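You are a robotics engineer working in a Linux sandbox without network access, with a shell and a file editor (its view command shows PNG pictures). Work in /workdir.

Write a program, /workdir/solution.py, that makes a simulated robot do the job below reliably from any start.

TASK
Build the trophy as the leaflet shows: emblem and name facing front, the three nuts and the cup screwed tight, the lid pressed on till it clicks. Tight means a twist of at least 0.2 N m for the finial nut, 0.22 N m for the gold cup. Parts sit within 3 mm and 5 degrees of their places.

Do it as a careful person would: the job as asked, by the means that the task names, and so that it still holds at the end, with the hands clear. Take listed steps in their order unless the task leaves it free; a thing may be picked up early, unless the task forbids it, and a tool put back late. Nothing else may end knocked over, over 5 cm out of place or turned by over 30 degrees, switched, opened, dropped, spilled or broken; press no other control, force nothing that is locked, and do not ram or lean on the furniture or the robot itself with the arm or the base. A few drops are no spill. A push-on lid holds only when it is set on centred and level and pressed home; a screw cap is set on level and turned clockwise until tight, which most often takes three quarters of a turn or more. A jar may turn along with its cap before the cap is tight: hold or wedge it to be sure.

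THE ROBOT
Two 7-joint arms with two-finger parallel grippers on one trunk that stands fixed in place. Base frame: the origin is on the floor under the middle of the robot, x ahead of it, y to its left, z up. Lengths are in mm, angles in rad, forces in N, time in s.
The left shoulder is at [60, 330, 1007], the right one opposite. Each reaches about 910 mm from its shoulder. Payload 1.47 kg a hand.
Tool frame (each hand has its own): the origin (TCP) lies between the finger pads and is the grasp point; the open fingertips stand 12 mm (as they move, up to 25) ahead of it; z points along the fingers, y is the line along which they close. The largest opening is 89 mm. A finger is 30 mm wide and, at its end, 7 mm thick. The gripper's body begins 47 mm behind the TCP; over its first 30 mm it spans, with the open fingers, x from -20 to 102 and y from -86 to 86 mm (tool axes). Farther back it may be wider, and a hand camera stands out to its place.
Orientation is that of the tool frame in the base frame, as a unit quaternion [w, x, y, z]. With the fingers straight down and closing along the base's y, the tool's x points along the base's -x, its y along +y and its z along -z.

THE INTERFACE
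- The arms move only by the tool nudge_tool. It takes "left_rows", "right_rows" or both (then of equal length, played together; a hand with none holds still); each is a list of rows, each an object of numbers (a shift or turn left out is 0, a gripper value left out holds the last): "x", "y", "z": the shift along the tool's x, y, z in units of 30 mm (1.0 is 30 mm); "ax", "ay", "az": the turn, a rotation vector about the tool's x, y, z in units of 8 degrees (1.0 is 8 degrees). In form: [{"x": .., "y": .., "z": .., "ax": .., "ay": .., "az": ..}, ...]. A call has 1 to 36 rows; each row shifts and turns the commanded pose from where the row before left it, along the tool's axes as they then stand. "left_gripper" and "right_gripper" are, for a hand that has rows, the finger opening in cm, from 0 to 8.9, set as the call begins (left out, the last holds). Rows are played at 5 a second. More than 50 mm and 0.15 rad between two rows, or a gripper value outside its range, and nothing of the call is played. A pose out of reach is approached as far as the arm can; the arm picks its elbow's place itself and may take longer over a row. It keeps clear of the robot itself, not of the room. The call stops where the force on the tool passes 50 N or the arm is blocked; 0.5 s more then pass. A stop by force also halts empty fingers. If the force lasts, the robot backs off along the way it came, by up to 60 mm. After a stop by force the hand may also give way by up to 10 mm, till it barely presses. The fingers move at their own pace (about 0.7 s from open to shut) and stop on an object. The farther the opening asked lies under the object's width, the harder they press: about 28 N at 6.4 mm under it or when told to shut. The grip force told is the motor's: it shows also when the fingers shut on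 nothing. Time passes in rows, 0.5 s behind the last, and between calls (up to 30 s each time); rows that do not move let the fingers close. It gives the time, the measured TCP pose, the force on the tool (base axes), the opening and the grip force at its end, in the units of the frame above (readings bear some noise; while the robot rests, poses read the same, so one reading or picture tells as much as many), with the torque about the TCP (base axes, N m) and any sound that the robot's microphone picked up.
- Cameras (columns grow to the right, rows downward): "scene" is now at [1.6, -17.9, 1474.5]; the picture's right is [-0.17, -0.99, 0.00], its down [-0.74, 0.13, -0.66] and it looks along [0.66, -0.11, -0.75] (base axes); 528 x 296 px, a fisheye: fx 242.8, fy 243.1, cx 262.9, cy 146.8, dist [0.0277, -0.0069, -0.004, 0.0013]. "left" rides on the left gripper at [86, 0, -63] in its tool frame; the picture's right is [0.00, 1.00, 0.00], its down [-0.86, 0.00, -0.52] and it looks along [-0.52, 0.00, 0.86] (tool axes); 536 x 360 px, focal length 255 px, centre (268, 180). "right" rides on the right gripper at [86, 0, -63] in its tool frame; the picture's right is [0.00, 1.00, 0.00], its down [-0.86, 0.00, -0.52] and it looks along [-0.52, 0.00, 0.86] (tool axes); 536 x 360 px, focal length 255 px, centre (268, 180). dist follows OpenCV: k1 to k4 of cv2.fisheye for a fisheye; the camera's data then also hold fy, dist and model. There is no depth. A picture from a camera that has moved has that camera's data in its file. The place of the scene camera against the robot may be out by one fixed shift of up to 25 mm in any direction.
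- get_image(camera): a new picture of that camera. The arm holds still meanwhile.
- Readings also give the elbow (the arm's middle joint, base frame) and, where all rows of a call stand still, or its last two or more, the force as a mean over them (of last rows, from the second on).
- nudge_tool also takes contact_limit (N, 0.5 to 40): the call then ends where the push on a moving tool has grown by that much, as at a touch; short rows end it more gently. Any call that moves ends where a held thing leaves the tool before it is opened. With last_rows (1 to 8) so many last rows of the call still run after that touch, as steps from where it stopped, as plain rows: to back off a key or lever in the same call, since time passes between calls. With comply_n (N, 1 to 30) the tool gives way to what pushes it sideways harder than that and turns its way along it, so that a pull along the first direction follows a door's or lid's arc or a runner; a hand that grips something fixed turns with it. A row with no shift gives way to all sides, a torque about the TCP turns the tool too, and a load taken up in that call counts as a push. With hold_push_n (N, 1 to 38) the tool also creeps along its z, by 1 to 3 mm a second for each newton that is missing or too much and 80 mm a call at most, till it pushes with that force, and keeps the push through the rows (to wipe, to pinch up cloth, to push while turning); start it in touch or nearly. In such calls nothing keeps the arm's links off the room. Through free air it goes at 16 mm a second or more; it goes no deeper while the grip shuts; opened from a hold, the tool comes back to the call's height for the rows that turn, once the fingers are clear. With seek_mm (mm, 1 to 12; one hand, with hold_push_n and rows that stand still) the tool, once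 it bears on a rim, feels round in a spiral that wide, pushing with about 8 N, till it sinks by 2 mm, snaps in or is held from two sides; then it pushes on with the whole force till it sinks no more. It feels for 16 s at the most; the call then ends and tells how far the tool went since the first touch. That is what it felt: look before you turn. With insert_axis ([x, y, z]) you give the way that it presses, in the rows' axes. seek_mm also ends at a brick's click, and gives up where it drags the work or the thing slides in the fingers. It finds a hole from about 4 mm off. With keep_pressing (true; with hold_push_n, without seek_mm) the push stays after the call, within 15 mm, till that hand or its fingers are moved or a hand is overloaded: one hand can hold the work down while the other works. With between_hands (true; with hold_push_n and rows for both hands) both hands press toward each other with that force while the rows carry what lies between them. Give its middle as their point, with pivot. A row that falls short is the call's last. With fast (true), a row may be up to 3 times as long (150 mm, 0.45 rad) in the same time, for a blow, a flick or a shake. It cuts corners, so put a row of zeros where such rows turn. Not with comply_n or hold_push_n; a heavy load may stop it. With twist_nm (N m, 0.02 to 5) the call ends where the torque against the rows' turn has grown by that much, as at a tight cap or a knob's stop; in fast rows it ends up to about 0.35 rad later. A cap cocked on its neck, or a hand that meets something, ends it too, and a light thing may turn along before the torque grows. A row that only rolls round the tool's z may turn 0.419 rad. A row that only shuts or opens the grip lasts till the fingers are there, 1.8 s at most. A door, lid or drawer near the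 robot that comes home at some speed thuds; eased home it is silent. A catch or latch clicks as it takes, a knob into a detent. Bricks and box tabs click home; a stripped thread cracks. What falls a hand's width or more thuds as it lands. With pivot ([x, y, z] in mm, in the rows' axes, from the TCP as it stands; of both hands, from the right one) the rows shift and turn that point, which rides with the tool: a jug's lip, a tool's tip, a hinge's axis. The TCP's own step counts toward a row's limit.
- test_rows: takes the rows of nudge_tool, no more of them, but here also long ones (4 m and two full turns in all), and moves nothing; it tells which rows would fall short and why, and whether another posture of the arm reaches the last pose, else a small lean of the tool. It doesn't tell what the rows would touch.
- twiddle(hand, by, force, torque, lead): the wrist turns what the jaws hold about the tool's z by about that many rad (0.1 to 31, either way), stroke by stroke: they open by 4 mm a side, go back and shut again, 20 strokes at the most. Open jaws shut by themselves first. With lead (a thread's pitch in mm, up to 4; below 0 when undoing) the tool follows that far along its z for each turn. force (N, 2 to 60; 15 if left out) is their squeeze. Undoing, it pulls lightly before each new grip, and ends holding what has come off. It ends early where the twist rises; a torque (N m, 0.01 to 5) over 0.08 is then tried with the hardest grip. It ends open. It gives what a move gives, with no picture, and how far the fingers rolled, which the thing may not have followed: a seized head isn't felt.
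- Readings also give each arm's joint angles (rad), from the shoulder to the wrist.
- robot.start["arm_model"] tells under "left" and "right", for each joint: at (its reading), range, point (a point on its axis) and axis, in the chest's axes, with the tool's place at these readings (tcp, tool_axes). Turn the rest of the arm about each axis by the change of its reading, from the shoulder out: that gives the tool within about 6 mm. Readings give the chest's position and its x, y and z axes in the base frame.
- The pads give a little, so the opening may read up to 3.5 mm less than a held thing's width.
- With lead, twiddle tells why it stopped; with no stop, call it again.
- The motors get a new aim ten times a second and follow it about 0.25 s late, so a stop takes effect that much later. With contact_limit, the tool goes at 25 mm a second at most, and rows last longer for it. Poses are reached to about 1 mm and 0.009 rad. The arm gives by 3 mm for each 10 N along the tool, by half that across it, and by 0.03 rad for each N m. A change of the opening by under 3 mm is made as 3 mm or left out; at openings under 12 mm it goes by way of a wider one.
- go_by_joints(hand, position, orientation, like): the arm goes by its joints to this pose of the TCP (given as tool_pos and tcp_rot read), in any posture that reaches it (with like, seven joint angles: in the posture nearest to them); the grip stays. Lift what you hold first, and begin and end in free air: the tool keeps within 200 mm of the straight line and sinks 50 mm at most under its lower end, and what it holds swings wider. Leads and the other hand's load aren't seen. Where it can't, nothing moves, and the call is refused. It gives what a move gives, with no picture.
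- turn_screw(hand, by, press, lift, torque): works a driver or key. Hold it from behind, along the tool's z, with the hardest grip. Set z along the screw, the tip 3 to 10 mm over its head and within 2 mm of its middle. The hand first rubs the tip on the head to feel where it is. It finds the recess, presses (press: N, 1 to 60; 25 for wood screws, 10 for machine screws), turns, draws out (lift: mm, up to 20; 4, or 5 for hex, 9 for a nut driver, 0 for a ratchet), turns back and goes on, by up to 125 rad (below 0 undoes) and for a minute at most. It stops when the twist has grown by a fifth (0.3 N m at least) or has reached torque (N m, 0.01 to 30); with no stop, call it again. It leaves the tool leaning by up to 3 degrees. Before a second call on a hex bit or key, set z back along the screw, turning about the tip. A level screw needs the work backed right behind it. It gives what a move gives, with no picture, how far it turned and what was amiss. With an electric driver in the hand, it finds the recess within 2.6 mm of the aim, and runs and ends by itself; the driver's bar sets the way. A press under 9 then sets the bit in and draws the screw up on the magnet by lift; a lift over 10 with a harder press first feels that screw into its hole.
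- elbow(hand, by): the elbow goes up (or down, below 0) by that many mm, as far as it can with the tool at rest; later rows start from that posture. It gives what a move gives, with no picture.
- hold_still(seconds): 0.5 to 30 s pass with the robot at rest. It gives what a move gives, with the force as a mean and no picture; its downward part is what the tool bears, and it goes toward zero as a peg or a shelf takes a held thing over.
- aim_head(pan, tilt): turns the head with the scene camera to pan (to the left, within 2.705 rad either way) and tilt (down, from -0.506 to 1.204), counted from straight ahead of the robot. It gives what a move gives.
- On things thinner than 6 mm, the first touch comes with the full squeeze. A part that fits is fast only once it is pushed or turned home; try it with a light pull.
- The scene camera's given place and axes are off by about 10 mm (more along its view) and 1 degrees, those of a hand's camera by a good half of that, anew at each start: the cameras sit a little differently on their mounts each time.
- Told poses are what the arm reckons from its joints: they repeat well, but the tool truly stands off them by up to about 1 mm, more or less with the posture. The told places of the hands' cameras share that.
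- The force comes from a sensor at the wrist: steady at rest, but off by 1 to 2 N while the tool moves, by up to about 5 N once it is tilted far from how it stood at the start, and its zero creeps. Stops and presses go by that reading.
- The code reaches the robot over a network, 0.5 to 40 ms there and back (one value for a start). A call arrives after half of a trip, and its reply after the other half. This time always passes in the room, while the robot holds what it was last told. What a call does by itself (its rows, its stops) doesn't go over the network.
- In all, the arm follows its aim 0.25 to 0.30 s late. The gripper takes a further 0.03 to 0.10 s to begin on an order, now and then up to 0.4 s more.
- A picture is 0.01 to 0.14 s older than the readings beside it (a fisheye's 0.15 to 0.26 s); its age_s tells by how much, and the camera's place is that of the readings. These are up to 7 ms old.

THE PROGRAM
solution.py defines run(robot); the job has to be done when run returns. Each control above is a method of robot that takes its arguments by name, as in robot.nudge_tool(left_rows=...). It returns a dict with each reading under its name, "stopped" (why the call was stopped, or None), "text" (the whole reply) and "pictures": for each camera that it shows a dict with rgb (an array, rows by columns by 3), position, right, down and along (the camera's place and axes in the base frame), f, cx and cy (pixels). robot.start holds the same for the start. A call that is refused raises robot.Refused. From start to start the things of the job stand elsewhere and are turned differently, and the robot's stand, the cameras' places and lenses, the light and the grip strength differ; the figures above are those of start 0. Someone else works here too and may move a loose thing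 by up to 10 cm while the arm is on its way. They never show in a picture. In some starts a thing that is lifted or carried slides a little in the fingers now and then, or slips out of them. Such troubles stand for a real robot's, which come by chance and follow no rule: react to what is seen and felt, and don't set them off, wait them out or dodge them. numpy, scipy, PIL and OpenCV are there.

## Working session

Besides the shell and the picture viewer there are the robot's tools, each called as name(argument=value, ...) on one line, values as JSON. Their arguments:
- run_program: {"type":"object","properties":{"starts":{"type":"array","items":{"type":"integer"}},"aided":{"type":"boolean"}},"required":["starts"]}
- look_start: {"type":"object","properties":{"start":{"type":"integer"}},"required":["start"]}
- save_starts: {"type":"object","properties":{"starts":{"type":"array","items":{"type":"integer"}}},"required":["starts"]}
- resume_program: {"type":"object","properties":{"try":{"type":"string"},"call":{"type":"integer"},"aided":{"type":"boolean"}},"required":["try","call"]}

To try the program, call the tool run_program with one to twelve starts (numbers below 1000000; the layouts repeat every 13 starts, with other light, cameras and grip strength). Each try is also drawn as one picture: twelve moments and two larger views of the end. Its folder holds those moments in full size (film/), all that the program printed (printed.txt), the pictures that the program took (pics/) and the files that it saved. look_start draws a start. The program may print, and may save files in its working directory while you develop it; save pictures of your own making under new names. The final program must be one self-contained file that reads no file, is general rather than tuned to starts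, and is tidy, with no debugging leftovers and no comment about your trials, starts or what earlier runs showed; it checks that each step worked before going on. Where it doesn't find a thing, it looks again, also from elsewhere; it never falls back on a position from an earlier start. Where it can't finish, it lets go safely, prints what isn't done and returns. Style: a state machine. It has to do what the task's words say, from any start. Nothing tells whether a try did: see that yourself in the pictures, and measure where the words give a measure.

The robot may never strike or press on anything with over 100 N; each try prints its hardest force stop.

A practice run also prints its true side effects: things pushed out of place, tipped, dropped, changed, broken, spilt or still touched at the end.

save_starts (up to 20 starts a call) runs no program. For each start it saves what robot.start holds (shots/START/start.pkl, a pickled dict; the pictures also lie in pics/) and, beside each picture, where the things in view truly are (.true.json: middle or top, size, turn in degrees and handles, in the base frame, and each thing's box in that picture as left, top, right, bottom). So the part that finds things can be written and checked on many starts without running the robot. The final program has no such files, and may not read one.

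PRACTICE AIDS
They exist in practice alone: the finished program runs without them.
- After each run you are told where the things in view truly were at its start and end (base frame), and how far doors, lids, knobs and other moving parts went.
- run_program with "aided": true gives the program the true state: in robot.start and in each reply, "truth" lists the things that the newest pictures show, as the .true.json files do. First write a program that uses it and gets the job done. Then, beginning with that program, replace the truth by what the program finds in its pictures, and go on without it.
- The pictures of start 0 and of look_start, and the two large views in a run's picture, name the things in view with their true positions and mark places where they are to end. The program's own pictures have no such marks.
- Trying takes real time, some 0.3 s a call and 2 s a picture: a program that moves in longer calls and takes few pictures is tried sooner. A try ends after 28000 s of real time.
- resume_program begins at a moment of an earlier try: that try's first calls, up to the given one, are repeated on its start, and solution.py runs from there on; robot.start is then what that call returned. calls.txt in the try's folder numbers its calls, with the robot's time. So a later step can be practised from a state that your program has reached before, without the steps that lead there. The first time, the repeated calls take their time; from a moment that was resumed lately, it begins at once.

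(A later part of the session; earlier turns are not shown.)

run_program(starts=[0,1,2,3,4,5,6,8,9,11])

```text
start 0: the program ran to its end; ended at 46 s after 28 calls; force stops 0; side effects: none; picture: runs/010_start0/film.png
truly, at the start (base frame, mm): gold ring middle [610.0, 43.0, 746.0], turned -80.0 degrees; gold ring middle [735.0, 105.0, 746.0], turned -94.0 degrees; blue column middle [805.0, 133.0, 775.0], turned -73.0 degrees; gold ring middle [643.0, 120.0, 746.0], turned -88.0 degrees; gold ring middle [604.0, 177.0, 746.0], turned -105.0 degrees; blue column middle [742.0, 160.0, 775.0], turned -92.0 degrees; gold ring middle [590.0, 259.0, 746.0], turned -96.0 degrees; gold ring middle [687.0, 255.0, 746.0], turned -69.0 degrees; green column middle [768.0, 261.0, 775.0], turned -88.0 degrees; emblem medallion middle [800.0, 346.0, 768.0], turned -120.0 degrees; name plate middle [665.0, 365.0, 763.0], turned -94.0 degrees; trophy deck middle [747.0, -228.0, 774.0], turned -83.0 degrees; cup stem middle [612.0, -295.0, 753.0], turned -101.0 degrees; finial nut middle [596.0, -123.0, 753.0], turned -65.0 degrees; finial nut middle [594.0, -182.0, 753.0], turned -85.0 degrees; finial nut middle [592.0, -243.0, 753.0], turned -113.0 degrees
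truly, at the end (base frame, mm): gold ring middle [610.0, 43.0, 746.0], turned -80.0 degrees; gold ring middle [735.0, 105.0, 746.0], turned -94.0 degrees; blue column middle [805.0, 133.0, 775.0], turned -73.0 degrees; gold ring middle [643.0, 120.0, 746.0], turned -88.0 degrees; gold ring middle [604.0, 177.0, 746.0], turned -105.0 degrees; blue column middle [742.0, 160.0, 775.0], turned -92.0 degrees; gold ring middle [590.0, 259.0, 746.0], turned -96.0 degrees; gold ring middle [687.0, 255.0, 746.0], turned -69.0 degrees; green column middle [768.0, 261.0, 775.0], turned -88.0 degrees; emblem medallion middle [800.0, 346.0, 768.0], turned -120.0 degrees; name plate middle [665.0, 365.0, 763.0], turned -94.0 degrees; trophy deck middle [747.0, -228.0, 774.0], turned -83.0 degrees; cup stem middle [612.0, -295.0, 753.0], turned -101.0 degrees; gold cup middle [862.0, -428.0, 773.0], turned -69.0 degrees; cup lid middle [746.0, -378.0, 758.0], turned -119.0 degrees; plate holder middle [665.0, 365.0, 747.0], turned -94.0 degrees
[-0.014, -0.332, 0.012, 2.166, 0.003, 1.311, -0.005] 3.4 None [440.0, 330.2, 1040.1]
[-0.012, -0.337, 0.012, 2.171, 0.002, 1.306, -0.003] 6.8 None [440.2, -329.8, 1040.2]
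move left [ 690  400 1010] err [-0.2 -0.8  2.3] [ 0.24 -0.27 -0.17] F [0.2, 0.0, 0.2] w 88.9 None t 9.5 []
     [-0.072, 0.255, -0.044, 1.726, 0.028, 0.771, -0.044]
move left [ 720  140 1010] err [1.5 1.2 0.4] [-0.07 -0.04 -0.08] F [0.2, 0.1, 0.1] w 88.9 None t 12.2 []
     [0.192, 0.421, 0.108, 1.522, -0.073, 0.764, 0.061]
move left [640 230 930] err [-1.2 -1.5 -0.5] [-0.43 -0.03  0.3 ] F [0.2, 0.3, 0.0] w 88.9 None t 15.7 []
     [-0.195, 0.414, 0.354, 1.658, 0.084, 1.047, -1.391]
move left [640 260 930] err [0.2 0.3 0.5] [0.18 0.34 0.14] F [0.2, 0.0, -0.2] w 88.9 None t 20.5 []
     [0.293, 0.394, -0.12, 1.651, -0.185, 1.077, 1.491]
move left [780 280 930] err [ 0.7 -1.  -0.1] [ 0.07 -0.19 -0.22] F [0.3, 0.1, 0.2] w 88.9 None t 23.2 []
     [-0.049, 0.557, 0.14, 1.637, -0.283, 0.367, 0.279]
move left [690 300 930] err [-0.3  0.2  1.4] [ 0.23 -0.46  0.  ] F [-0.3, 0.4, 0.6] w 88.9 None t 24.8 []
     [-0.105, 0.59, 0.216, 1.342, -0.131, 1.218, 0.12]
move left [ 440  330 1040] err [-0.3  0.1  0.2] [-0.34  0.11  0.11] F [-0.1, 0.0, 0.1] w 88.9 None t 26.7 []
move right [ 690 -400 1010] err [ 0.1 -0.5 -0.4] [ 0.07  0.07 -0.12] F [-0.1, 0.2, 0.3] w 88.9 None t 28.9 []
     [-0.072, 0.262, -0.047, 1.721, 0.033, 0.775, -0.045]
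move right [ 720 -140 1010] err [-0.8 -0.8  0.7] [ 0.07  0.19 -0.03] F [-0.1, 0.3, -0.2] w 88.9 None t 31.7 []
     [0.195, 0.417, 0.106, 1.525, -0.072, 0.771, 0.061]
move right [ 640 -230  930] err [ 0.5  1.1 -1.1] [0.19 0.02 0.03] F [0.2, 0.2, 0.1] w 88.9 None t 35.0 []
     [-0.19, 0.419, 0.349, 1.651, 0.079, 1.049, -1.395]
move right [ 640 -260  930] err [ 0.2 -0.1  0.6] [-0.16 -0.21  0.08] F [0.0, 0.0, -0.4] w 88.9 None t 39.8 []
     [0.298, 0.386, -0.124, 1.663, -0.187, 1.063, 1.492]
move right [ 780 -280  930] err [-0.5 -0.4 -0.1] [-0.11  0.28 -0.03] F [-0.3, 0.1, 0.1] w 88.9 None t 42.5 []
     [-0.049, 0.555, 0.138, 1.635, -0.274, 0.38, 0.271]
move right [ 690 -300  930] err [-0.2  0.8 -0.5] [ 0.23 -0.23  0.11] F [0.2, -0.1, 0.2] w 88.9 None t 44.3 []
     [-0.103, 0.595, 0.213, 1.339, -0.122, 1.218, 0.115]
move right [ 440 -330 1040] err [-0.4  0.7 -0.2] [-0.23 -0.23 -0.11] F [0.1, -0.3, -0.2] w 88.9 None t 46.4 []

start 1: the program ran to its end; ended at 45 s after 28 calls; force stops 0; side effects: none; picture: runs/010_start1/film.png
truly, at the start (base frame, mm): gold ring middle [595.0, 76.0, 746.0], turned -82.0 degrees; gold ring middle [696.0, 102.0, 746.0], turned -84.0 degrees; blue column middle [620.0, 10.0, 775.0], turned -75.0 degrees; gold ring middle [589.0, 183.0, 746.0], turned -119.0 degrees; gold ring middle [746.0, 229.0, 746.0], turned -105.0 degrees; blue column middle [754.0, 152.0, 775.0], turned -66.0 degrees; gold ring middle [659.0, 322.0, 746.0], turned -79.0 degrees; gold ring middle [686.0, 212.0, 746.0], turned -99.0 degrees; green column middle [773.0, 288.0, 775.0], turned -99.0 degrees; emblem medallion middle [746.0, 370.0, 768.0], turned -83.0 degrees; name plate middle [631.0, 416.0, 763.0], turned -71.0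 degrees; trophy deck middle [743.0, -234.0, 774.0], turned -100.0 degrees; cup stem middle [607.0, -342.0, 753.0], turned -104.0 degrees; green collar middle [587.0, -443.0, 745.0], turned -92.0 degrees; finial nut middle [613.0, -156.0, 753.0], turned -103.0 degrees; finial nut middle [605.0, -222.0, 753.0], turned -85.0 degrees
truly, at the end (base frame, mm): gold ring middle [595.0, 76.0, 746.0], turned -82.0 degrees; gold ring middle [696.0, 102.0, 746.0], turned -84.0 degrees; blue column middle [620.0, 10.0, 775.0], turned -75.0 degrees; gold ring middle [589.0, 183.0, 746.0], turned -119.0 degrees; gold ring middle [746.0, 229.0, 746.0], turned -105.0 degrees; blue column middle [754.0, 152.0, 775.0], turned -66.0 degrees; gold ring middle [659.0, 322.0, 746.0], turned -79.0 degrees; gold ring middle [686.0, 212.0, 746.0], turned -99.0 degrees; green column middle [773.0, 288.0, 775.0], turned -99.0 degrees; emblem medallion middle [746.0, 370.0, 768.0], turned -83.0 degrees; name plate middle [631.0, 416.0, 763.0], turned -71.0 degrees; trophy deck middle [743.0, -234.0, 774.0], turned -100.0 degrees; cup stem middle [607.0, -342.0, 753.0], turned -104.0 degrees; green collar middle [587.0, -443.0, 745.0], turned -92.0 degrees; finial nut middle [585.0, -292.0, 753.0], turned -89.0 degrees; gold cup middle [781.0, -425.0, 773.0], turned -106.0 degrees
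[0.005, -0.337, -0.005, 2.171, -0.002, 1.307, -0.002] 3.7 None [439.5, 330.2, 1039.9]
[0.005, -0.335, -0.003, 2.169, -0.003, 1.307, 0.007] 7.2 None [440.2, -329.8, 1039.9]
move left [ 690  400 1010] err [0.5 1.5 1.8] [-0.09  0.07  0.24] F [0.2, -0.1, 0.6] w 88.8 None t 9.1 []
     [-0.058, 0.264, -0.065, 1.714, 0.037, 0.784, -0.047]
move left [ 720  140 1010] err [-0.5 -0.1 -2.3] [0.11 0.05 0.19] F [0.0, 0.0, -0.3] w 88.8 None t 11.1 []
     [0.211, 0.417, 0.089, 1.532, -0.072, 0.759, 0.068]
move left [640 230 930] err [0.3 0.6 0.4] [ 0.14 -0.14 -0.17] F [0.0, 0.1, 0.1] w 88.8 None t 13.7 []
     [-0.18, 0.415, 0.335, 1.649, 0.08, 1.054, -1.4]
move left [640 260 930] err [-0.2 -0.6 -0.7] [-0.13 -0.01  0.09] F [-0.2, 0.1, -0.5] w 88.8 None t 18.5 []
     [0.307, 0.389, -0.134, 1.665, -0.176, 1.061, 1.491]
move left [780 280 930] err [ 0.8  0.3 -0.1] [ 0.18 -0.08 -0.19] F [0.2, 0.0, 0.0] w 88.8 None t 21.2 []
     [-0.044, 0.557, 0.131, 1.635, -0.267, 0.37, 0.264]
move left [690 300 930] err [-0.6 -0.6  0.1] [0.   0.11 0.  ] F [-0.2, -0.2, -0.3] w 88.8 None t 22.7 []
     [-0.094, 0.597, 0.202, 1.33, -0.12, 1.227, 0.115]
move left [ 440  330 1040] err [ 0.1 -0.4  1.2] [0.   0.   0.11] F [-0.3, 0.1, 0.5] w 88.8 None t 24.8 []
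move right [ 690 -400 1010] err [-0.1  0.5  0.7] [-0.07 -0.03 -0.03] F [-0.4, -0.1, 0.2] w 88.8 None t 27.6 []
     [-0.054, 0.26, -0.066, 1.723, 0.035, 0.777, -0.047]
move right [ 720 -140 1010] err [-0.5 -0.2  0.3] [ 0.1  -0.03 -0.03] F [0.7, -0.3, 0.3] w 88.8 None t 29.5 []
     [0.209, 0.415, 0.089, 1.527, -0.065, 0.764, 0.059]
move right [ 640 -230  930] err [-0.7  0.4  0.1] [0.27 0.07 0.36] F [0.2, -0.2, -0.4] w 88.8 None t 32.2 []
     [-0.18, 0.414, 0.333, 1.651, 0.091, 1.058, -1.408]
move right [ 640 -260  930] err [ 0.6 -1.1 -0.8] [-0.24 -0.17 -0.18] F [0.2, -0.1, 0.2] w 88.8 None t 37.8 []
     [0.307, 0.389, -0.138, 1.663, -0.183, 1.061, 1.494]
move right [ 780 -280  930] err [ 0.3 -0.5  0.3] [-0.22 -0.08 -0.07] F [0.1, 0.1, 0.4] w 88.8 None t 40.5 []
     [-0.04, 0.553, 0.127, 1.639, -0.269, 0.368, 0.271]
move right [ 690 -300  930] err [0.  0.6 0.2] [ 0.34 -0.11  0.  ] F [0.4, -0.1, 0.4] w 88.8 None t 42.2 []
     [-0.098, 0.595, 0.204, 1.333, -0.117, 1.223, 0.112]
move right [ 440 -330 1040] err [1.4 0.  1.7] [0.11 0.34 0.11] F [0.3, 0.0, 0.1] w 88.8 None t 44.9 []

start 2: the program ran to its end; ended at 43 s after 28 calls; force stops 0; side effects: none; picture: runs/010_start2/film.png
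truly, at the start (base frame, mm): gold ring middle [607.0, 58.0, 746.0], turned -99.0 degrees; gold ring middle [632.0, 125.0, 746.0], turned -81.0 degrees; blue column middle [750.0, 144.0, 775.0], turned -92.0 degrees; gold ring middle [695.0, 102.0, 746.0], turned -113.0 degrees; gold ring middle [638.0, 198.0, 746.0], turned -92.0 degrees; blue column middle [756.0, 192.0, 775.0], turned -90.0 degrees; gold ring middle [582.0, 211.0, 746.0], turned -93.0 degrees; gold ring middle [617.0, 285.0, 746.0], turned -78.0 degrees; green column middle [758.0, 262.0, 775.0], turned -78.0 degrees; emblem medallion middle [721.0, 357.0, 768.0], turned -88.0 degrees; name plate middle [655.0, 387.0, 763.0], turned -99.0 degrees; trophy deck middle [763.0, -230.0, 774.0], turned -101.0 degrees; cup stem middle [624.0, -361.0, 753.0], turned -79.0 degrees; green collar middle [648.0, -439.0, 745.0], turned -123.0 degrees; finial nut middle [627.0, -166.0, 753.0], turned -117.0 degrees; finial nut middle [592.0, -228.0, 753.0], turned -124.0 degrees
truly, at the end (base frame, mm): gold ring middle [607.0, 58.0, 746.0], turned -99.0 degrees; gold ring middle [632.0, 125.0, 746.0], turned -81.0 degrees; blue column middle [750.0, 144.0, 775.0], turned -92.0 degrees; gold ring middle [695.0, 102.0, 746.0], turned -113.0 degrees; gold ring middle [638.0, 198.0, 746.0], turned -92.0 degrees; blue column middle [756.0, 192.0, 775.0], turned -90.0 degrees; gold ring middle [582.0, 211.0, 746.0], turned -93.0 degrees; gold ring middle [617.0, 285.0, 746.0], turned -78.0 degrees; green column middle [758.0, 262.0, 775.0], turned -78.0 degrees; emblem medallion middle [721.0, 357.0, 768.0], turned -88.0 degrees; name plate middle [655.0, 387.0, 763.0], turned -99.0 degrees; trophy deck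 middle [763.0, -230.0, 774.0], turned -101.0 degrees; cup stem middle [624.0, -361.0, 753.0], turned -79.0 degrees; green collar middle [648.0, -439.0, 745.0], turned -123.0 degrees; gold cup middle [851.0, -417.0, 773.0], turned -63.0 degrees; cup lid middle [751.0, -410.0, 758.0], turned -84.0 degrees
[0.016, -0.337, -0.016, 2.171, -0.003, 1.306, 0.0] 3.8 None [440.2, 330.6, 1039.9]
[0.002, -0.335, -0.003, 2.169, 0.003, 1.306, -0.002] 7.2 None [440.4, -330.1, 1039.9]
move left [ 690  400 1010] err [0.  0.5 0.3] [-0.05  0.19  0.01] F [0.2, -0.2, -0.5] w 88.7 None t 9.2 []
     [-0.049, 0.264, -0.073, 1.717, 0.044, 0.782, -0.051]
move left [ 720  140 1010] err [ 0.5  0.2 -0.6] [ 0.54 -0.12  0.29] F [0.6, 0.5, -0.7] w 88.7 None t 11.2 []
     [0.222, 0.421, 0.077, 1.524, -0.075, 0.764, 0.068]
move left [640 230 930] err [-0.5 -0.8 -0.7] [-0.59 -0.07 -0.03] F [0.2, -0.3, 0.3] w 88.7 None t 13.8 []
     [-0.18, 0.414, 0.33, 1.656, 0.096, 1.049, -1.407]
move left [640 260 930] err [0.7 0.5 0.3] [ 0.28  0.01 -0.05] F [0.0, 0.2, 0.2] w 88.7 None t 18.6 []
     [0.312, 0.393, -0.143, 1.656, -0.178, 1.068, 1.487]
move left [780 280 930] err [ 0.3 -0.1  0. ] [0.11 0.17 0.03] F [0.6, 0.0, -0.6] w 88.7 None t 21.2 []
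     [-0.037, 0.557, 0.124, 1.634, -0.262, 0.377, 0.265]
move left [690 300 930] err [-0.6 -0.6 -0.8] [-0.11 -0.11 -0.23] F [0.1, 0.2, 0.2] w 88.7 None t 22.8 []
     [-0.093, 0.593, 0.199, 1.339, -0.117, 1.22, 0.11]
move left [ 440  330 1040] err [ 0.2 -0.3  0.2] [-0.11  0.    0.34] F [0.3, 0.2, 0.0] w 88.7 None t 24.9 []
move right [ 690 -400 1010] err [ 0.3 -0.3  0.3] [-0.22  0.2   0.17] F [0.1, -0.1, 0.2] w 88.7 None t 26.9 []
     [-0.059, 0.265, -0.059, 1.714, 0.033, 0.784, -0.051]
move right [ 720 -140 1010] err [0.4 0.  0.2] [ 0.15 -0.03 -0.25] F [0.2, -0.1, 0.3] w 88.7 None t 28.8 []
     [0.206, 0.419, 0.094, 1.524, -0.07, 0.766, 0.066]
move right [ 640 -230  930] err [ 0.3 -0.3 -0.5] [-0.15 -0.16  0.42] F [0.2, 0.2, 0.3] w 88.7 None t 31.4 []
     [-0.183, 0.415, 0.34, 1.651, 0.075, 1.051, -1.401]
move right [ 640 -260  930] err [-0.1 -0.3 -0.6] [ 0.16 -0.06 -0.6 ] F [0.1, 0.2, 0.0] w 88.7 None t 36.2 []
     [0.304, 0.389, -0.133, 1.663, -0.178, 1.065, 1.496]
move right [ 780 -280  930] err [0.4 1.5 0.7] [-0.35  0.03  0.37] F [-0.3, 0.5, -0.1] w 88.7 None t 38.8 []
     [-0.038, 0.555, 0.129, 1.635, -0.274, 0.374, 0.267]
move right [ 690 -300  930] err [-0.5  0.2 -0.1] [0.23 0.   0.11] F [0.3, -0.1, 0.8] w 88.7 None t 40.4 []
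     [-0.099, 0.595, 0.208, 1.337, -0.12, 1.222, 0.112]
move right [ 440 -330 1040] err [ 0.3 -0.4  0.1] [0.11 0.   0.  ] F [0.0, 0.1, 0.2] w 88.7 None t 42.5 []

start 3: the program ran to its end; ended at 44 s after 28 calls; force stops 0; side effects: none; picture: runs/010_start3/film.png
truly, at the start (base frame, mm): gold ring middle [607.0, 40.0, 746.0], turned -103.0 degrees; gold ring middle [659.0, 108.0, 746.0], turned -112.0 degrees; blue column middle [743.0, 123.0, 775.0], turned -110.0 degrees; gold ring middle [599.0, 121.0, 746.0], turned -98.0 degrees; gold ring middle [608.0, 197.0, 746.0], turned -74.0 degrees; blue column middle [805.0, 119.0, 775.0], turned -118.0 degrees; gold ring middle [614.0, 253.0, 746.0], turned -86.0 degrees; gold ring middle [669.0, 307.0, 746.0], turned -92.0 degrees; green column middle [765.0, 215.0, 775.0], turned -56.0 degrees; emblem medallion middle [782.0, 301.0, 768.0], turned -111.0 degrees; name plate middle [631.0, 409.0, 763.0], turned -68.0 degrees; trophy deck middle [746.0, -222.0, 774.0], turned -88.0 degrees; cup stem middle [624.0, -313.0, 753.0], turned -99.0 degrees; green collar middle [743.0, -349.0, 745.0], turned -113.0 degrees; finial nut middle [603.0, -39.0, 753.0], turned -120.0 degrees; finial nut middle [597.0, -145.0, 753.0], turned -74.0 degrees
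truly, at the end (base frame, mm): gold ring middle [607.0, 40.0, 746.0], turned -103.0 degrees; gold ring middle [659.0, 108.0, 746.0], turned -112.0 degrees; blue column middle [743.0, 123.0, 775.0], turned -110.0 degrees; gold ring middle [599.0, 121.0, 746.0], turned -98.0 degrees; gold ring middle [608.0, 197.0, 746.0], turned -74.0 degrees; blue column middle [805.0, 119.0, 775.0], turned -118.0 degrees; gold ring middle [614.0, 253.0, 746.0], turned -86.0 degrees; gold ring middle [669.0, 307.0, 746.0], turned -92.0 degrees; green column middle [765.0, 215.0, 775.0], turned -56.0 degrees; emblem medallion middle [782.0, 301.0, 768.0], turned -111.0 degrees; name plate middle [631.0, 409.0, 763.0], turned -68.0 degrees; trophy deck middle [746.0, -222.0, 774.0], turned -88.0 degrees; cup stem middle [624.0, -313.0, 753.0], turned -99.0 degrees; gold cup middle [839.0, -423.0, 773.0], turned -104.0 degrees; cup lid middle [692.0, -415.0, 758.0], turned -88.0 degrees; plate holder middle [631.0, 409.0, 747.0], turned -68.0 degrees
[0.023, -0.337, -0.019, 2.169, -0.007, 1.309, 0.009] 3.8 None [439.9, 330.1, 1040.3]
[-0.005, -0.335, 0.003, 2.168, 0.003, 1.309, 0.0] 7.5 None [439.7, -330.5, 1040.5]
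move left [ 690  400 1010] err [0.8 0.7 0.6] [-0.26  0.29 -0.14] F [0.0, 0.5, 0.7] w 88.7 None t 9.4 []
     [-0.045, 0.267, -0.08, 1.712, 0.052, 0.785, -0.063]
move left [ 720  140 1010] err [ 0.4 -0.1 -1.2] [ 0.18 -0.07  0.33] F [0.0, 0.4, 0.8] w 88.7 None t 11.4 []
     [0.225, 0.419, 0.072, 1.527, -0.065, 0.759, 0.065]
move left [640 230 930] err [ 0.  -1.1 -0.3] [-0.09 -0.39 -0.15] F [0.4, -0.3, 0.6] w 88.7 None t 14.0 []
     [-0.168, 0.408, 0.321, 1.66, 0.094, 1.044, -1.408]
move left [640 260 930] err [ 0.   0.3 -0.4] [ 0.03 -0.03 -0.06] F [-0.8, 0.3, -0.7] w 88.7 None t 19.0 []
     [0.316, 0.389, -0.148, 1.663, -0.171, 1.063, 1.482]
move left [780 280 930] err [ 0.3  0.9 -0.5] [-0.07  0.28  0.22] F [-0.1, 0.5, 0.9] w 88.7 None t 21.7 []
     [-0.035, 0.557, 0.122, 1.634, -0.251, 0.375, 0.258]
move left [690 300 930] err [-0.1 -0.3 -0.2] [ 0.11 -0.23 -0.11] F [-0.2, -0.2, -0.2] w 88.7 None t 23.3 []
     [-0.086, 0.593, 0.19, 1.337, -0.115, 1.218, 0.11]
move left [ 440  330 1040] err [-0.2  0.3  0.8] [ 0.11 -0.11  0.  ] F [0.2, 0.1, -0.2] w 88.7 None t 25.4 []
move right [ 690 -400 1010] err [0.6 0.8 0.2] [-0.04 -0.28  0.32] F [-0.7, 0.7, 0.2] w 88.7 None t 27.9 []
     [-0.066, 0.26, -0.051, 1.726, 0.037, 0.766, -0.052]
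move right [ 720 -140 1010] err [1.1 0.1 0.5] [ 0.03  0.21 -0.4 ] F [-0.6, 0.8, 0.2] w 88.7 None t 29.9 []
     [0.202, 0.422, 0.098, 1.515, -0.073, 0.773, 0.068]
move right [ 640 -230  930] err [-0.1 -0.7 -0.5] [ 0.1  -0.05  0.02] F [0.4, 0.3, 0.0] w 88.7 None t 32.5 []
     [-0.19, 0.414, 0.344, 1.655, 0.082, 1.051, -1.4]
move right [ 640 -260  930] err [-0.2  0.1  0.7] [-0.26 -0.16  0.  ] F [-0.4, -0.1, 0.4] w 88.7 None t 37.2 []
     [0.3, 0.386, -0.127, 1.665, -0.187, 1.063, 1.494]
move right [ 780 -280  930] err [ 0.2 -0.7 -0.7] [0.22 0.03 0.07] F [-1.4, 1.5, -0.6] w 88.7 None t 39.9 []
     [-0.051, 0.557, 0.138, 1.639, -0.269, 0.368, 0.267]
move right [ 690 -300  930] err [-0.4  1.1  0.6] [0.11 0.11 0.11] F [-0.1, -0.3, 0.2] w 88.7 None t 41.7 []
     [-0.099, 0.599, 0.211, 1.328, -0.124, 1.229, 0.115]
move right [ 440 -330 1040] err [-0.6  0.7 -0.5] [0.11 0.   0.  ] F [0.1, -0.2, 0.1] w 88.7 None t 43.8 []

start 4: the program ran to its end; ended at 43 s after 28 calls; force stops 0; side effects: none; picture: runs/010_start4/film.png
truly, at the start (base frame, mm): gold ring middle [629.0, 107.0, 746.0], turned -119.0 degrees; gold ring middle [686.0, 92.0, 746.0], turned -92.0 degrees; blue column middle [622.0, 36.0, 775.0], turned -80.0 degrees; gold ring middle [588.0, 180.0, 746.0], turned -81.0 degrees; gold ring middle [710.0, 180.0, 746.0], turned -83.0 degrees; blue column middle [742.0, 107.0, 775.0], turned -104.0 degrees; gold ring middle [582.0, 265.0, 746.0], turned -91.0 degrees; gold ring middle [744.0, 294.0, 746.0], turned -121.0 degrees; green column middle [761.0, 201.0, 775.0], turned -77.0 degrees; emblem medallion middle [746.0, 365.0, 768.0], turned -71.0 degrees; name plate middle [652.0, 353.0, 763.0], turned -89.0 degrees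; trophy deck middle [741.0, -231.0, 774.0], turned -98.0 degrees; cup stem middle [610.0, -336.0, 753.0], turned -75.0 degrees; green collar middle [630.0, -454.0, 745.0], turned -88.0 degrees; finial nut middle [589.0, -143.0, 753.0], turned -79.0 degrees; finial nut middle [608.0, -204.0, 753.0], turned -107.0 degrees
truly, at the end (base frame, mm): gold ring middle [629.0, 107.0, 746.0], turned -119.0 degrees; gold ring middle [686.0, 92.0, 746.0], turned -92.0 degrees; blue column middle [622.0, 36.0, 775.0], turned -80.0 degrees; gold ring middle [588.0, 180.0, 746.0], turned -81.0 degrees; gold ring middle [710.0, 180.0, 746.0], turned -83.0 degrees; blue column middle [742.0, 107.0, 775.0], turned -104.0 degrees; gold ring middle [582.0, 265.0, 746.0], turned -91.0 degrees; gold ring middle [744.0, 294.0, 746.0], turned -121.0 degrees; green column middle [761.0, 201.0, 775.0], turned -77.0 degrees; emblem medallion middle [746.0, 365.0, 768.0], turned -71.0 degrees; name plate middle [652.0, 353.0, 763.0], turned -89.0 degrees; trophy deck middle [741.0, -231.0, 774.0], turned -98.0 degrees; cup stem middle [610.0, -336.0, 753.0], turned -75.0 degrees; gold cup middle [913.0, -280.0, 773.0], turned -110.0 degrees; cup lid middle [762.0, -419.0, 758.0], turned -87.0 degrees; plate holder middle [652.0, 353.0, 747.0], turned -89.0 degrees
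[0.017, -0.335, -0.014, 2.169, -0.007, 1.307, 0.007] 3.8 None [440.1, 330.1, 1039.6]
[0.009, -0.335, -0.007, 2.168, -0.002, 1.309, 0.003] 7.2 None [440.2, -329.7, 1040.4]
move left [ 690  400 1010] err [-0.4  0.2 -0.4] [-0.36  0.17 -0.16] F [0.2, 0.0, -0.3] w 88.8 None t 9.3 []
     [-0.049, 0.262, -0.073, 1.721, 0.052, 0.78, -0.063]
move left [ 720  140 1010] err [0.9 0.  0.6] [ 0.21 -0.07  0.22] F [0.5, 0.2, 0.2] w 88.8 None t 11.3 []
     [0.22, 0.421, 0.077, 1.52, -0.065, 0.768, 0.063]
move left [640 230 930] err [-0.6 -0.5 -0.3] [-0.02 -0.13 -0.01] F [-0.3, -0.1, 0.0] w 88.8 None t 13.9 []
     [-0.169, 0.41, 0.323, 1.656, 0.091, 1.049, -1.401]
move left [640 260 930] err [ 0.9  0.1 -0.8] [-0.02  0.22  0.05] F [0.0, -0.2, -0.4] w 88.8 None t 18.6 []
     [0.314, 0.396, -0.147, 1.655, -0.169, 1.068, 1.482]
move left [780 280 930] err [-0.4  1.   1.2] [ 0.14 -0.19 -0.08] F [0.6, 0.4, 0.2] w 88.8 None t 21.4 []
     [-0.037, 0.55, 0.122, 1.644, -0.258, 0.365, 0.262]
move left [690 300 930] err [-0.1 -1.4  0.1] [-0.11 -0.11 -0.23] F [0.0, -0.1, 0.1] w 88.8 None t 22.9 []
     [-0.089, 0.595, 0.197, 1.335, -0.115, 1.222, 0.108]
move left [ 440  330 1040] err [-0.2 -0.1  0.1] [0.   0.   0.23] F [0.0, -0.1, 0.2] w 88.8 None t 25.0 []
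move right [ 690 -400 1010] err [-0.3 -1.   1.2] [-0.03 -0.03 -0.26] F [-0.5, 0.4, -0.2] w 88.8 None t 27.0 []
     [-0.054, 0.26, -0.068, 1.721, 0.035, 0.778, -0.045]
move right [ 720 -140 1010] err [-0.1  0.2  0. ] [-0.34  0.14  0.23] F [0.0, 0.1, -0.4] w 88.8 None t 29.0 []
     [0.211, 0.419, 0.089, 1.524, -0.07, 0.77, 0.056]
move right [ 640 -230  930] err [-0.2  1.4 -1.5] [ 0.43 -0.22 -0.08] F [0.2, -0.1, 0.1] w 88.8 None t 31.5 []
     [-0.182, 0.414, 0.335, 1.66, 0.091, 1.042, -1.403]
move right [ 640 -260  930] err [0. 0. 1.] [ 0.03 -0.36 -0.06] F [-0.4, 0.2, 0.1] w 88.8 None t 36.3 []
     [0.307, 0.386, -0.136, 1.665, -0.18, 1.061, 1.491]
move right [ 780 -280  930] err [ 0.3  0.1 -1.2] [-0.36  0.39  0.01] F [-0.1, 0.5, -0.7] w 88.8 None t 38.9 []
     [-0.037, 0.559, 0.126, 1.63, -0.269, 0.38, 0.269]
move right [ 690 -300  930] err [-0.8 -0.2 -0.5] [ 0.23 -0.23  0.  ] F [-0.2, 0.0, 0.3] w 88.8 None t 40.4 []
     [-0.099, 0.592, 0.206, 1.344, -0.117, 1.215, 0.11]
move right [ 440 -330 1040] err [ 0.1 -0.1  0.3] [0.23 0.   0.  ] F [-0.2, 0.0, 0.4] w 88.8 None t 42.5 []

start 5: the program ran to its end; ended at 45 s after 28 calls; force stops 0; side effects: none; picture: runs/010_start5/film.png
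truly, at the start (base frame, mm): gold ring middle [603.0, 39.0, 746.0], turned -82.0 degrees; gold ring middle [629.0, 107.0, 746.0], turned -109.0 degrees; blue column middle [734.0, 136.0, 775.0], turned -103.0 degrees; gold ring middle [604.0, 183.0, 746.0], turned -89.0 degrees; gold ring middle [672.0, 173.0, 746.0], turned -83.0 degrees; blue column middle [745.0, 195.0, 775.0], turned -102.0 degrees; gold ring middle [616.0, 294.0, 746.0], turned -82.0 degrees; gold ring middle [614.0, 239.0, 746.0], turned -91.0 degrees; green column middle [739.0, 284.0, 775.0], turned -100.0 degrees; emblem medallion middle [698.0, 376.0, 768.0], turned -84.0 degrees; name plate middle [609.0, 385.0, 763.0], turned -110.0 degrees; trophy deck middle [782.0, -225.0, 774.0], turned -83.0 degrees; cup stem middle [628.0, -327.0, 753.0], turned -106.0 degrees; green collar middle [607.0, -445.0, 745.0], turned -96.0 degrees; finial nut middle [598.0, -131.0, 753.0], turned -113.0 degrees; finial nut middle [652.0, -179.0, 753.0], turned -93.0 degrees
truly, at the end (base frame, mm): gold ring middle [603.0, 39.0, 746.0], turned -82.0 degrees; gold ring middle [629.0, 107.0, 746.0], turned -109.0 degrees; blue column middle [734.0, 136.0, 775.0], turned -103.0 degrees; gold ring middle [604.0, 183.0, 746.0], turned -89.0 degrees; gold ring middle [672.0, 173.0, 746.0], turned -83.0 degrees; blue column middle [745.0, 195.0, 775.0], turned -102.0 degrees; gold ring middle [616.0, 294.0, 746.0], turned -82.0 degrees; gold ring middle [614.0, 239.0, 746.0], turned -91.0 degrees; green column middle [739.0, 284.0, 775.0], turned -100.0 degrees; emblem medallion middle [698.0, 376.0, 768.0], turned -84.0 degrees; name plate middle [609.0, 385.0, 763.0], turned -110.0 degrees; trophy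 deck middle [782.0, -225.0, 774.0], turned -83.0 degrees; cup stem middle [628.0, -327.0, 753.0], turned -106.0 degrees; green collar middle [607.0, -445.0, 745.0], turned -96.0 degrees; gold cup middle [890.0, -413.0, 773.0], turned -108.0 degrees; cup lid middle [704.0, -424.0, 758.0], turned -68.0 degrees
[0.035, -0.337, -0.031, 2.171, -0.009, 1.306, 0.009] 3.8 None [439.8, 330.0, 1039.3]
[0.002, -0.339, -0.002, 2.173, 0.0, 1.306, 0.002] 7.1 None [439.8, -330.0, 1039.9]
move left [ 690  400 1010] err [ 0.6  0.3 -0.8] [ 0.08  0.31 -0.08] F [-0.4, 0.2, 0.0] w 88.8 None t 9.2 []
     [-0.035, 0.267, -0.089, 1.714, 0.047, 0.784, -0.058]
move left [ 720  140 1010] err [0.5 0.  1.3] [0.25 0.04 0.1 ] F [-0.9, 0.4, 0.8] w 88.8 None t 11.2 []
     [0.229, 0.417, 0.066, 1.52, -0.058, 0.77, 0.056]
move left [640 230 930] err [-0.3  0.1 -1.5] [-0.34 -0.32 -0.16] F [0.0, 0.2, 0.2] w 88.8 None t 13.8 []
     [-0.162, 0.41, 0.311, 1.66, 0.101, 1.044, -1.414]
move left [640 260 930] err [ 0.1 -0.6  0.2] [0.05 0.13 0.05] F [-0.3, -0.1, -0.3] w 88.8 None t 18.6 []
     [0.323, 0.393, -0.154, 1.658, -0.169, 1.07, 1.482]
move left [780 280 930] err [0.2 1.3 0.5] [ 0.03 -0.3  -0.11] F [-0.5, 0.3, 0.0] w 88.8 None t 21.4 []
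     [-0.033, 0.552, 0.117, 1.644, -0.255, 0.36, 0.257]
move left [690 300 930] err [ 0.2 -2.   0.5] [-0.11  0.    0.  ] F [0.3, -0.2, 0.3] w 88.8 None t 22.9 []
     [-0.084, 0.597, 0.19, 1.328, -0.112, 1.227, 0.112]
move left [ 440  330 1040] err [0.4 0.2 0.3] [0.   0.11 0.11] F [0.3, -0.1, -0.1] w 88.8 None t 25.1 []
move right [ 690 -400 1010] err [ 0.4 -0.9 -0.8] [ 0.06  0.41 -0.02] F [0.0, -0.3, 0.4] w 88.8 None t 27.1 []
     [-0.059, 0.267, -0.063, 1.714, 0.038, 0.785, -0.051]
move right [ 720 -140 1010] err [-1.1 -0.3 -0.5] [-0.18  0.16  0.04] F [-0.1, -0.3, 0.3] w 88.8 None t 29.9 []
     [0.208, 0.415, 0.091, 1.529, -0.072, 0.766, 0.061]
move right [ 640 -230  930] err [ 1.   1.1 -0.8] [-0.08 -0.53 -0.03] F [0.0, -0.1, 0.3] w 88.8 None t 33.3 []
     [-0.178, 0.412, 0.335, 1.658, 0.082, 1.038, -1.396]
move right [ 640 -260  930] err [ 0.6  0.1 -0.4] [ 0.23 -0.09 -0.17] F [-0.1, -0.2, -0.1] w 88.8 None t 38.1 []
     [0.304, 0.391, -0.134, 1.662, -0.173, 1.063, 1.487]
move right [ 780 -280  930] err [-1.1  0.7  0.3] [0.04 0.28 0.25] F [-0.2, -0.3, 0.2] w 88.8 None t 41.5 []
     [-0.044, 0.553, 0.133, 1.637, -0.257, 0.379, 0.255]
move right [ 690 -300  930] err [ 0.1  0.4 -0.8] [-0.23 -0.11  0.  ] F [-0.2, -0.2, 0.3] w 88.8 None t 43.3 []
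     [-0.089, 0.597, 0.197, 1.333, -0.122, 1.222, 0.115]
move right [ 440 -330 1040] err [-0.3 -1.2  0.5] [ 0.34 -0.23  0.  ] F [0.5, -0.2, 0.2] w 88.8 None t 45.3 []

start 6: the program ran to its end; ended at 45 s after 28 calls; force stops 0; side effects: none; picture: runs/010_start6/film.png
truly, at the start (base frame, mm): gold ring middle [603.0, 119.0, 746.0], turned -94.0 degrees; gold ring middle [581.0, 41.0, 746.0], turned -86.0 degrees; blue column middle [752.0, 128.0, 775.0], turned -76.0 degrees; gold ring middle [618.0, 195.0, 746.0], turned -92.0 degrees; gold ring middle [682.0, 200.0, 746.0], turned -111.0 degrees; blue column middle [742.0, 202.0, 775.0], turned -79.0 degrees; gold ring middle [594.0, 271.0, 746.0], turned -87.0 degrees; gold ring middle [725.0, 310.0, 746.0], turned -69.0 degrees; green column middle [753.0, 251.0, 775.0], turned -87.0 degrees; emblem medallion middle [736.0, 372.0, 768.0], turned -99.0 degrees; name plate middle [650.0, 392.0, 763.0], turned -70.0 degrees; trophy deck middle [871.0, -214.0, 774.0], turned -87.0 degrees; cup stem middle [728.0, -258.0, 753.0], turned -85.0 degrees; green collar middle [605.0, -339.0, 745.0], turned -85.0 degrees; finial nut middle [719.0, -174.0, 753.0], turned -55.0 degrees; finial nut middle [588.0, -155.0, 753.0], turned -65.0 degrees
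truly, at the end (base frame, mm): gold ring middle [603.0, 119.0, 746.0], turned -94.0 degrees; gold ring middle [581.0, 41.0, 746.0], turned -86.0 degrees; blue column middle [752.0, 128.0, 775.0], turned -76.0 degrees; gold ring middle [618.0, 195.0, 746.0], turned -92.0 degrees; gold ring middle [682.0, 200.0, 746.0], turned -111.0 degrees; blue column middle [742.0, 202.0, 775.0], turned -79.0 degrees; gold ring middle [594.0, 271.0, 746.0], turned -87.0 degrees; gold ring middle [725.0, 310.0, 746.0], turned -69.0 degrees; green column middle [753.0, 251.0, 775.0], turned -87.0 degrees; emblem medallion middle [736.0, 372.0, 768.0], turned -99.0 degrees; name plate middle [650.0, 392.0, 763.0], turned -70.0 degrees; trophy deck middle [871.0, -214.0, 774.0], turned -87.0 degrees; cup stem middle [728.0, -258.0, 753.0], turned -85.0 degrees; gold cup middle [843.0, -376.0, 773.0], turned -106.0 degrees; cup lid middle [701.0, -376.0, 758.0], turned -105.0 degrees; plate holder middle [650.0, 392.0, 747.0], turned -70.0 degrees
[-0.007, -0.335, 0.003, 2.169, 0.005, 1.307, -0.005] 3.4 None [440.0, 329.8, 1039.8]
[-0.002, -0.337, 0.002, 2.171, 0.0, 1.306, 0.0] 6.9 None [440.0, -329.6, 1039.6]
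move left [ 690  400 1010] err [-0.4 -0.3  0.1] [ 0.31  0.2  -0.03] F [-0.3, 0.2, -0.3] w 88.9 None t 9.0 []
     [-0.066, 0.262, -0.051, 1.721, 0.024, 0.782, -0.042]
move left [ 720  140 1010] err [0.1 0.4 0.8] [ 0.27  0.03 -0.01] F [-0.2, 0.7, 0.2] w 88.9 None t 11.0 []
     [0.201, 0.419, 0.101, 1.522, -0.079, 0.771, 0.066]
move left [640 230 930] err [ 0.5 -0.7 -0.6] [-0.5  -0.18 -0.34] F [-0.1, 0.1, 0.0] w 88.9 None t 13.6 []
     [-0.197, 0.417, 0.353, 1.655, 0.086, 1.045, -1.407]
move left [640 260 930] err [-0.5 -0.3 -0.4] [0.29 0.13 0.38] F [0.0, -0.2, -0.2] w 88.9 None t 18.3 []
     [0.3, 0.393, -0.124, 1.658, -0.187, 1.072, 1.501]
move left [780 280 930] err [0.5 0.  0.8] [-0.03 -0.19  0.11] F [-0.1, 0.1, 0.2] w 88.9 None t 21.1 []
     [-0.049, 0.555, 0.138, 1.637, -0.276, 0.367, 0.276]
move left [690 300 930] err [-0.6 -0.2  0.2] [-0.11  0.   -0.23] F [-0.1, 0.0, 0.1] w 88.9 None t 22.7 []
     [-0.103, 0.597, 0.215, 1.333, -0.126, 1.225, 0.113]
move left [ 440  330 1040] err [1.6 0.2 0.9] [-0.11  0.11 -0.23] F [-0.1, 0.0, 0.2] w 88.9 None t 25.5 []
move right [ 690 -400 1010] err [-0.5 -1.3 -0.8] [0.27 0.18 0.03] F [-0.1, -0.2, 0.0] w 88.9 None t 27.6 []
     [-0.066, 0.262, -0.056, 1.723, 0.04, 0.778, -0.054]
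move right [ 720 -140 1010] err [ 1.5 -1.  -0.8] [-0.35  0.13 -0.23] F [-0.2, -0.3, 0.2] w 88.9 None t 30.4 []
     [0.206, 0.424, 0.093, 1.517, -0.077, 0.77, 0.068]
move right [ 640 -230  930] err [-0.9  0.4 -0.4] [ 0.18 -0.27 -0.25] F [0.0, -0.1, 0.2] w 88.9 None t 33.0 []
     [-0.187, 0.41, 0.342, 1.662, 0.086, 1.044, -1.396]
move right [ 640 -260  930] err [ 0.9  1.1 -0.1] [-0.1  -0.12  0.07] F [0.0, 0.0, 0.1] w 88.9 None t 38.5 []
     [0.302, 0.393, -0.129, 1.656, -0.182, 1.066, 1.491]
move right [ 780 -280  930] err [-0.2 -0.1  0.4] [-0.07  0.03  0.22] F [-0.2, -0.1, -0.5] w 88.9 None t 41.1 []
     [-0.047, 0.553, 0.136, 1.639, -0.267, 0.37, 0.265]
move right [ 690 -300  930] err [-0.7  0.6 -0.6] [-0.11  0.23 -0.11] F [-0.3, -0.1, 0.2] w 88.9 None t 42.7 []
     [-0.098, 0.599, 0.208, 1.33, -0.124, 1.229, 0.119]
move right [ 440 -330 1040] err [ 0.2  0.  -0.4] [ 0.46  0.   -0.23] F [0.3, 0.0, -0.2] w 88.9 None t 44.8 []

start 8: the program ran to its end; ended at 44 s after 28 calls; force stops 0; side effects: none; picture: runs/010_start8/film.png
truly, at the start (base frame, mm): gold ring middle [601.0, 46.0, 746.0], turned -122.0 degrees; gold ring middle [634.0, 126.0, 746.0], turned -115.0 degrees; blue column middle [735.0, 102.0, 775.0], turned -57.0 degrees; gold ring middle [606.0, 191.0, 746.0], turned -97.0 degrees; gold ring middle [702.0, 193.0, 746.0], turned -101.0 degrees; blue column middle [751.0, 204.0, 775.0], turned -90.0 degrees; gold ring middle [609.0, 273.0, 746.0], turned -78.0 degrees; gold ring middle [692.0, 254.0, 746.0], turned -61.0 degrees; green column middle [745.0, 269.0, 775.0], turned -96.0 degrees; emblem medallion middle [690.0, 351.0, 768.0], turned -94.0 degrees; name plate middle [631.0, 372.0, 763.0], turned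 -94.0 degrees; trophy deck middle [754.0, -236.0, 774.0], turned -90.0 degrees; cup stem middle [589.0, -347.0, 753.0], turned -90.0 degrees; green collar middle [661.0, -461.0, 745.0], turned -82.0 degrees; finial nut middle [597.0, -34.0, 753.0], turned -94.0 degrees; finial nut middle [600.0, -203.0, 753.0], turned -75.0 degrees
truly, at the end (base frame, mm): gold ring middle [601.0, 46.0, 746.0], turned -122.0 degrees; gold ring middle [634.0, 126.0, 746.0], turned -115.0 degrees; blue column middle [735.0, 102.0, 775.0], turned -57.0 degrees; gold ring middle [606.0, 191.0, 746.0], turned -97.0 degrees; gold ring middle [702.0, 193.0, 746.0], turned -101.0 degrees; blue column middle [751.0, 204.0, 775.0], turned -90.0 degrees; gold ring middle [609.0, 273.0, 746.0], turned -78.0 degrees; gold ring middle [692.0, 254.0, 746.0], turned -61.0 degrees; green column middle [745.0, 269.0, 775.0], turned -96.0 degrees; emblem medallion middle [690.0, 351.0, 768.0], turned -94.0 degrees; name plate middle [631.0, 372.0, 763.0], turned -94.0 degrees; trophy deck middle [754.0, -236.0, 774.0], turned -90.0 degrees; cup stem middle [589.0, -347.0, 753.0], turned -90.0 degrees; green collar middle [661.0, -461.0, 745.0], turned -82.0 degrees; finial nut middle [597.0, -34.0, 753.0], turned -94.0 degrees; finial nut middle [595.0, -285.0, 753.0], turned -75.0 degrees
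[-0.003, -0.335, 0.003, 2.168, 0.002, 1.311, -0.002] 3.4 None [439.4, 329.5, 1040.3]
[-0.002, -0.335, 0.003, 2.169, -0.002, 1.307, 0.0] 6.9 None [439.8, -329.6, 1040.0]
move left [ 690  400 1010] err [-0.1  0.3 -0.2] [ 0.2   0.09 -0.06] F [0.3, 0.1, -0.4] w 88.8 None t 8.9 []
     [-0.061, 0.26, -0.056, 1.723, 0.028, 0.775, -0.045]
move left [ 720  140 1010] err [0.9 0.7 1.6] [-0.19 -0.02 -0.1 ] F [0.2, 0.4, 0.0] w 88.8 None t 11.7 []
     [0.199, 0.417, 0.099, 1.524, -0.066, 0.764, 0.056]
move left [640 230 930] err [-0.5 -1.   0. ] [ 0.22 -0.2  -0.01] F [-0.5, -0.3, -0.3] w 88.8 None t 15.1 []
     [-0.182, 0.41, 0.34, 1.658, 0.077, 1.045, -1.393]
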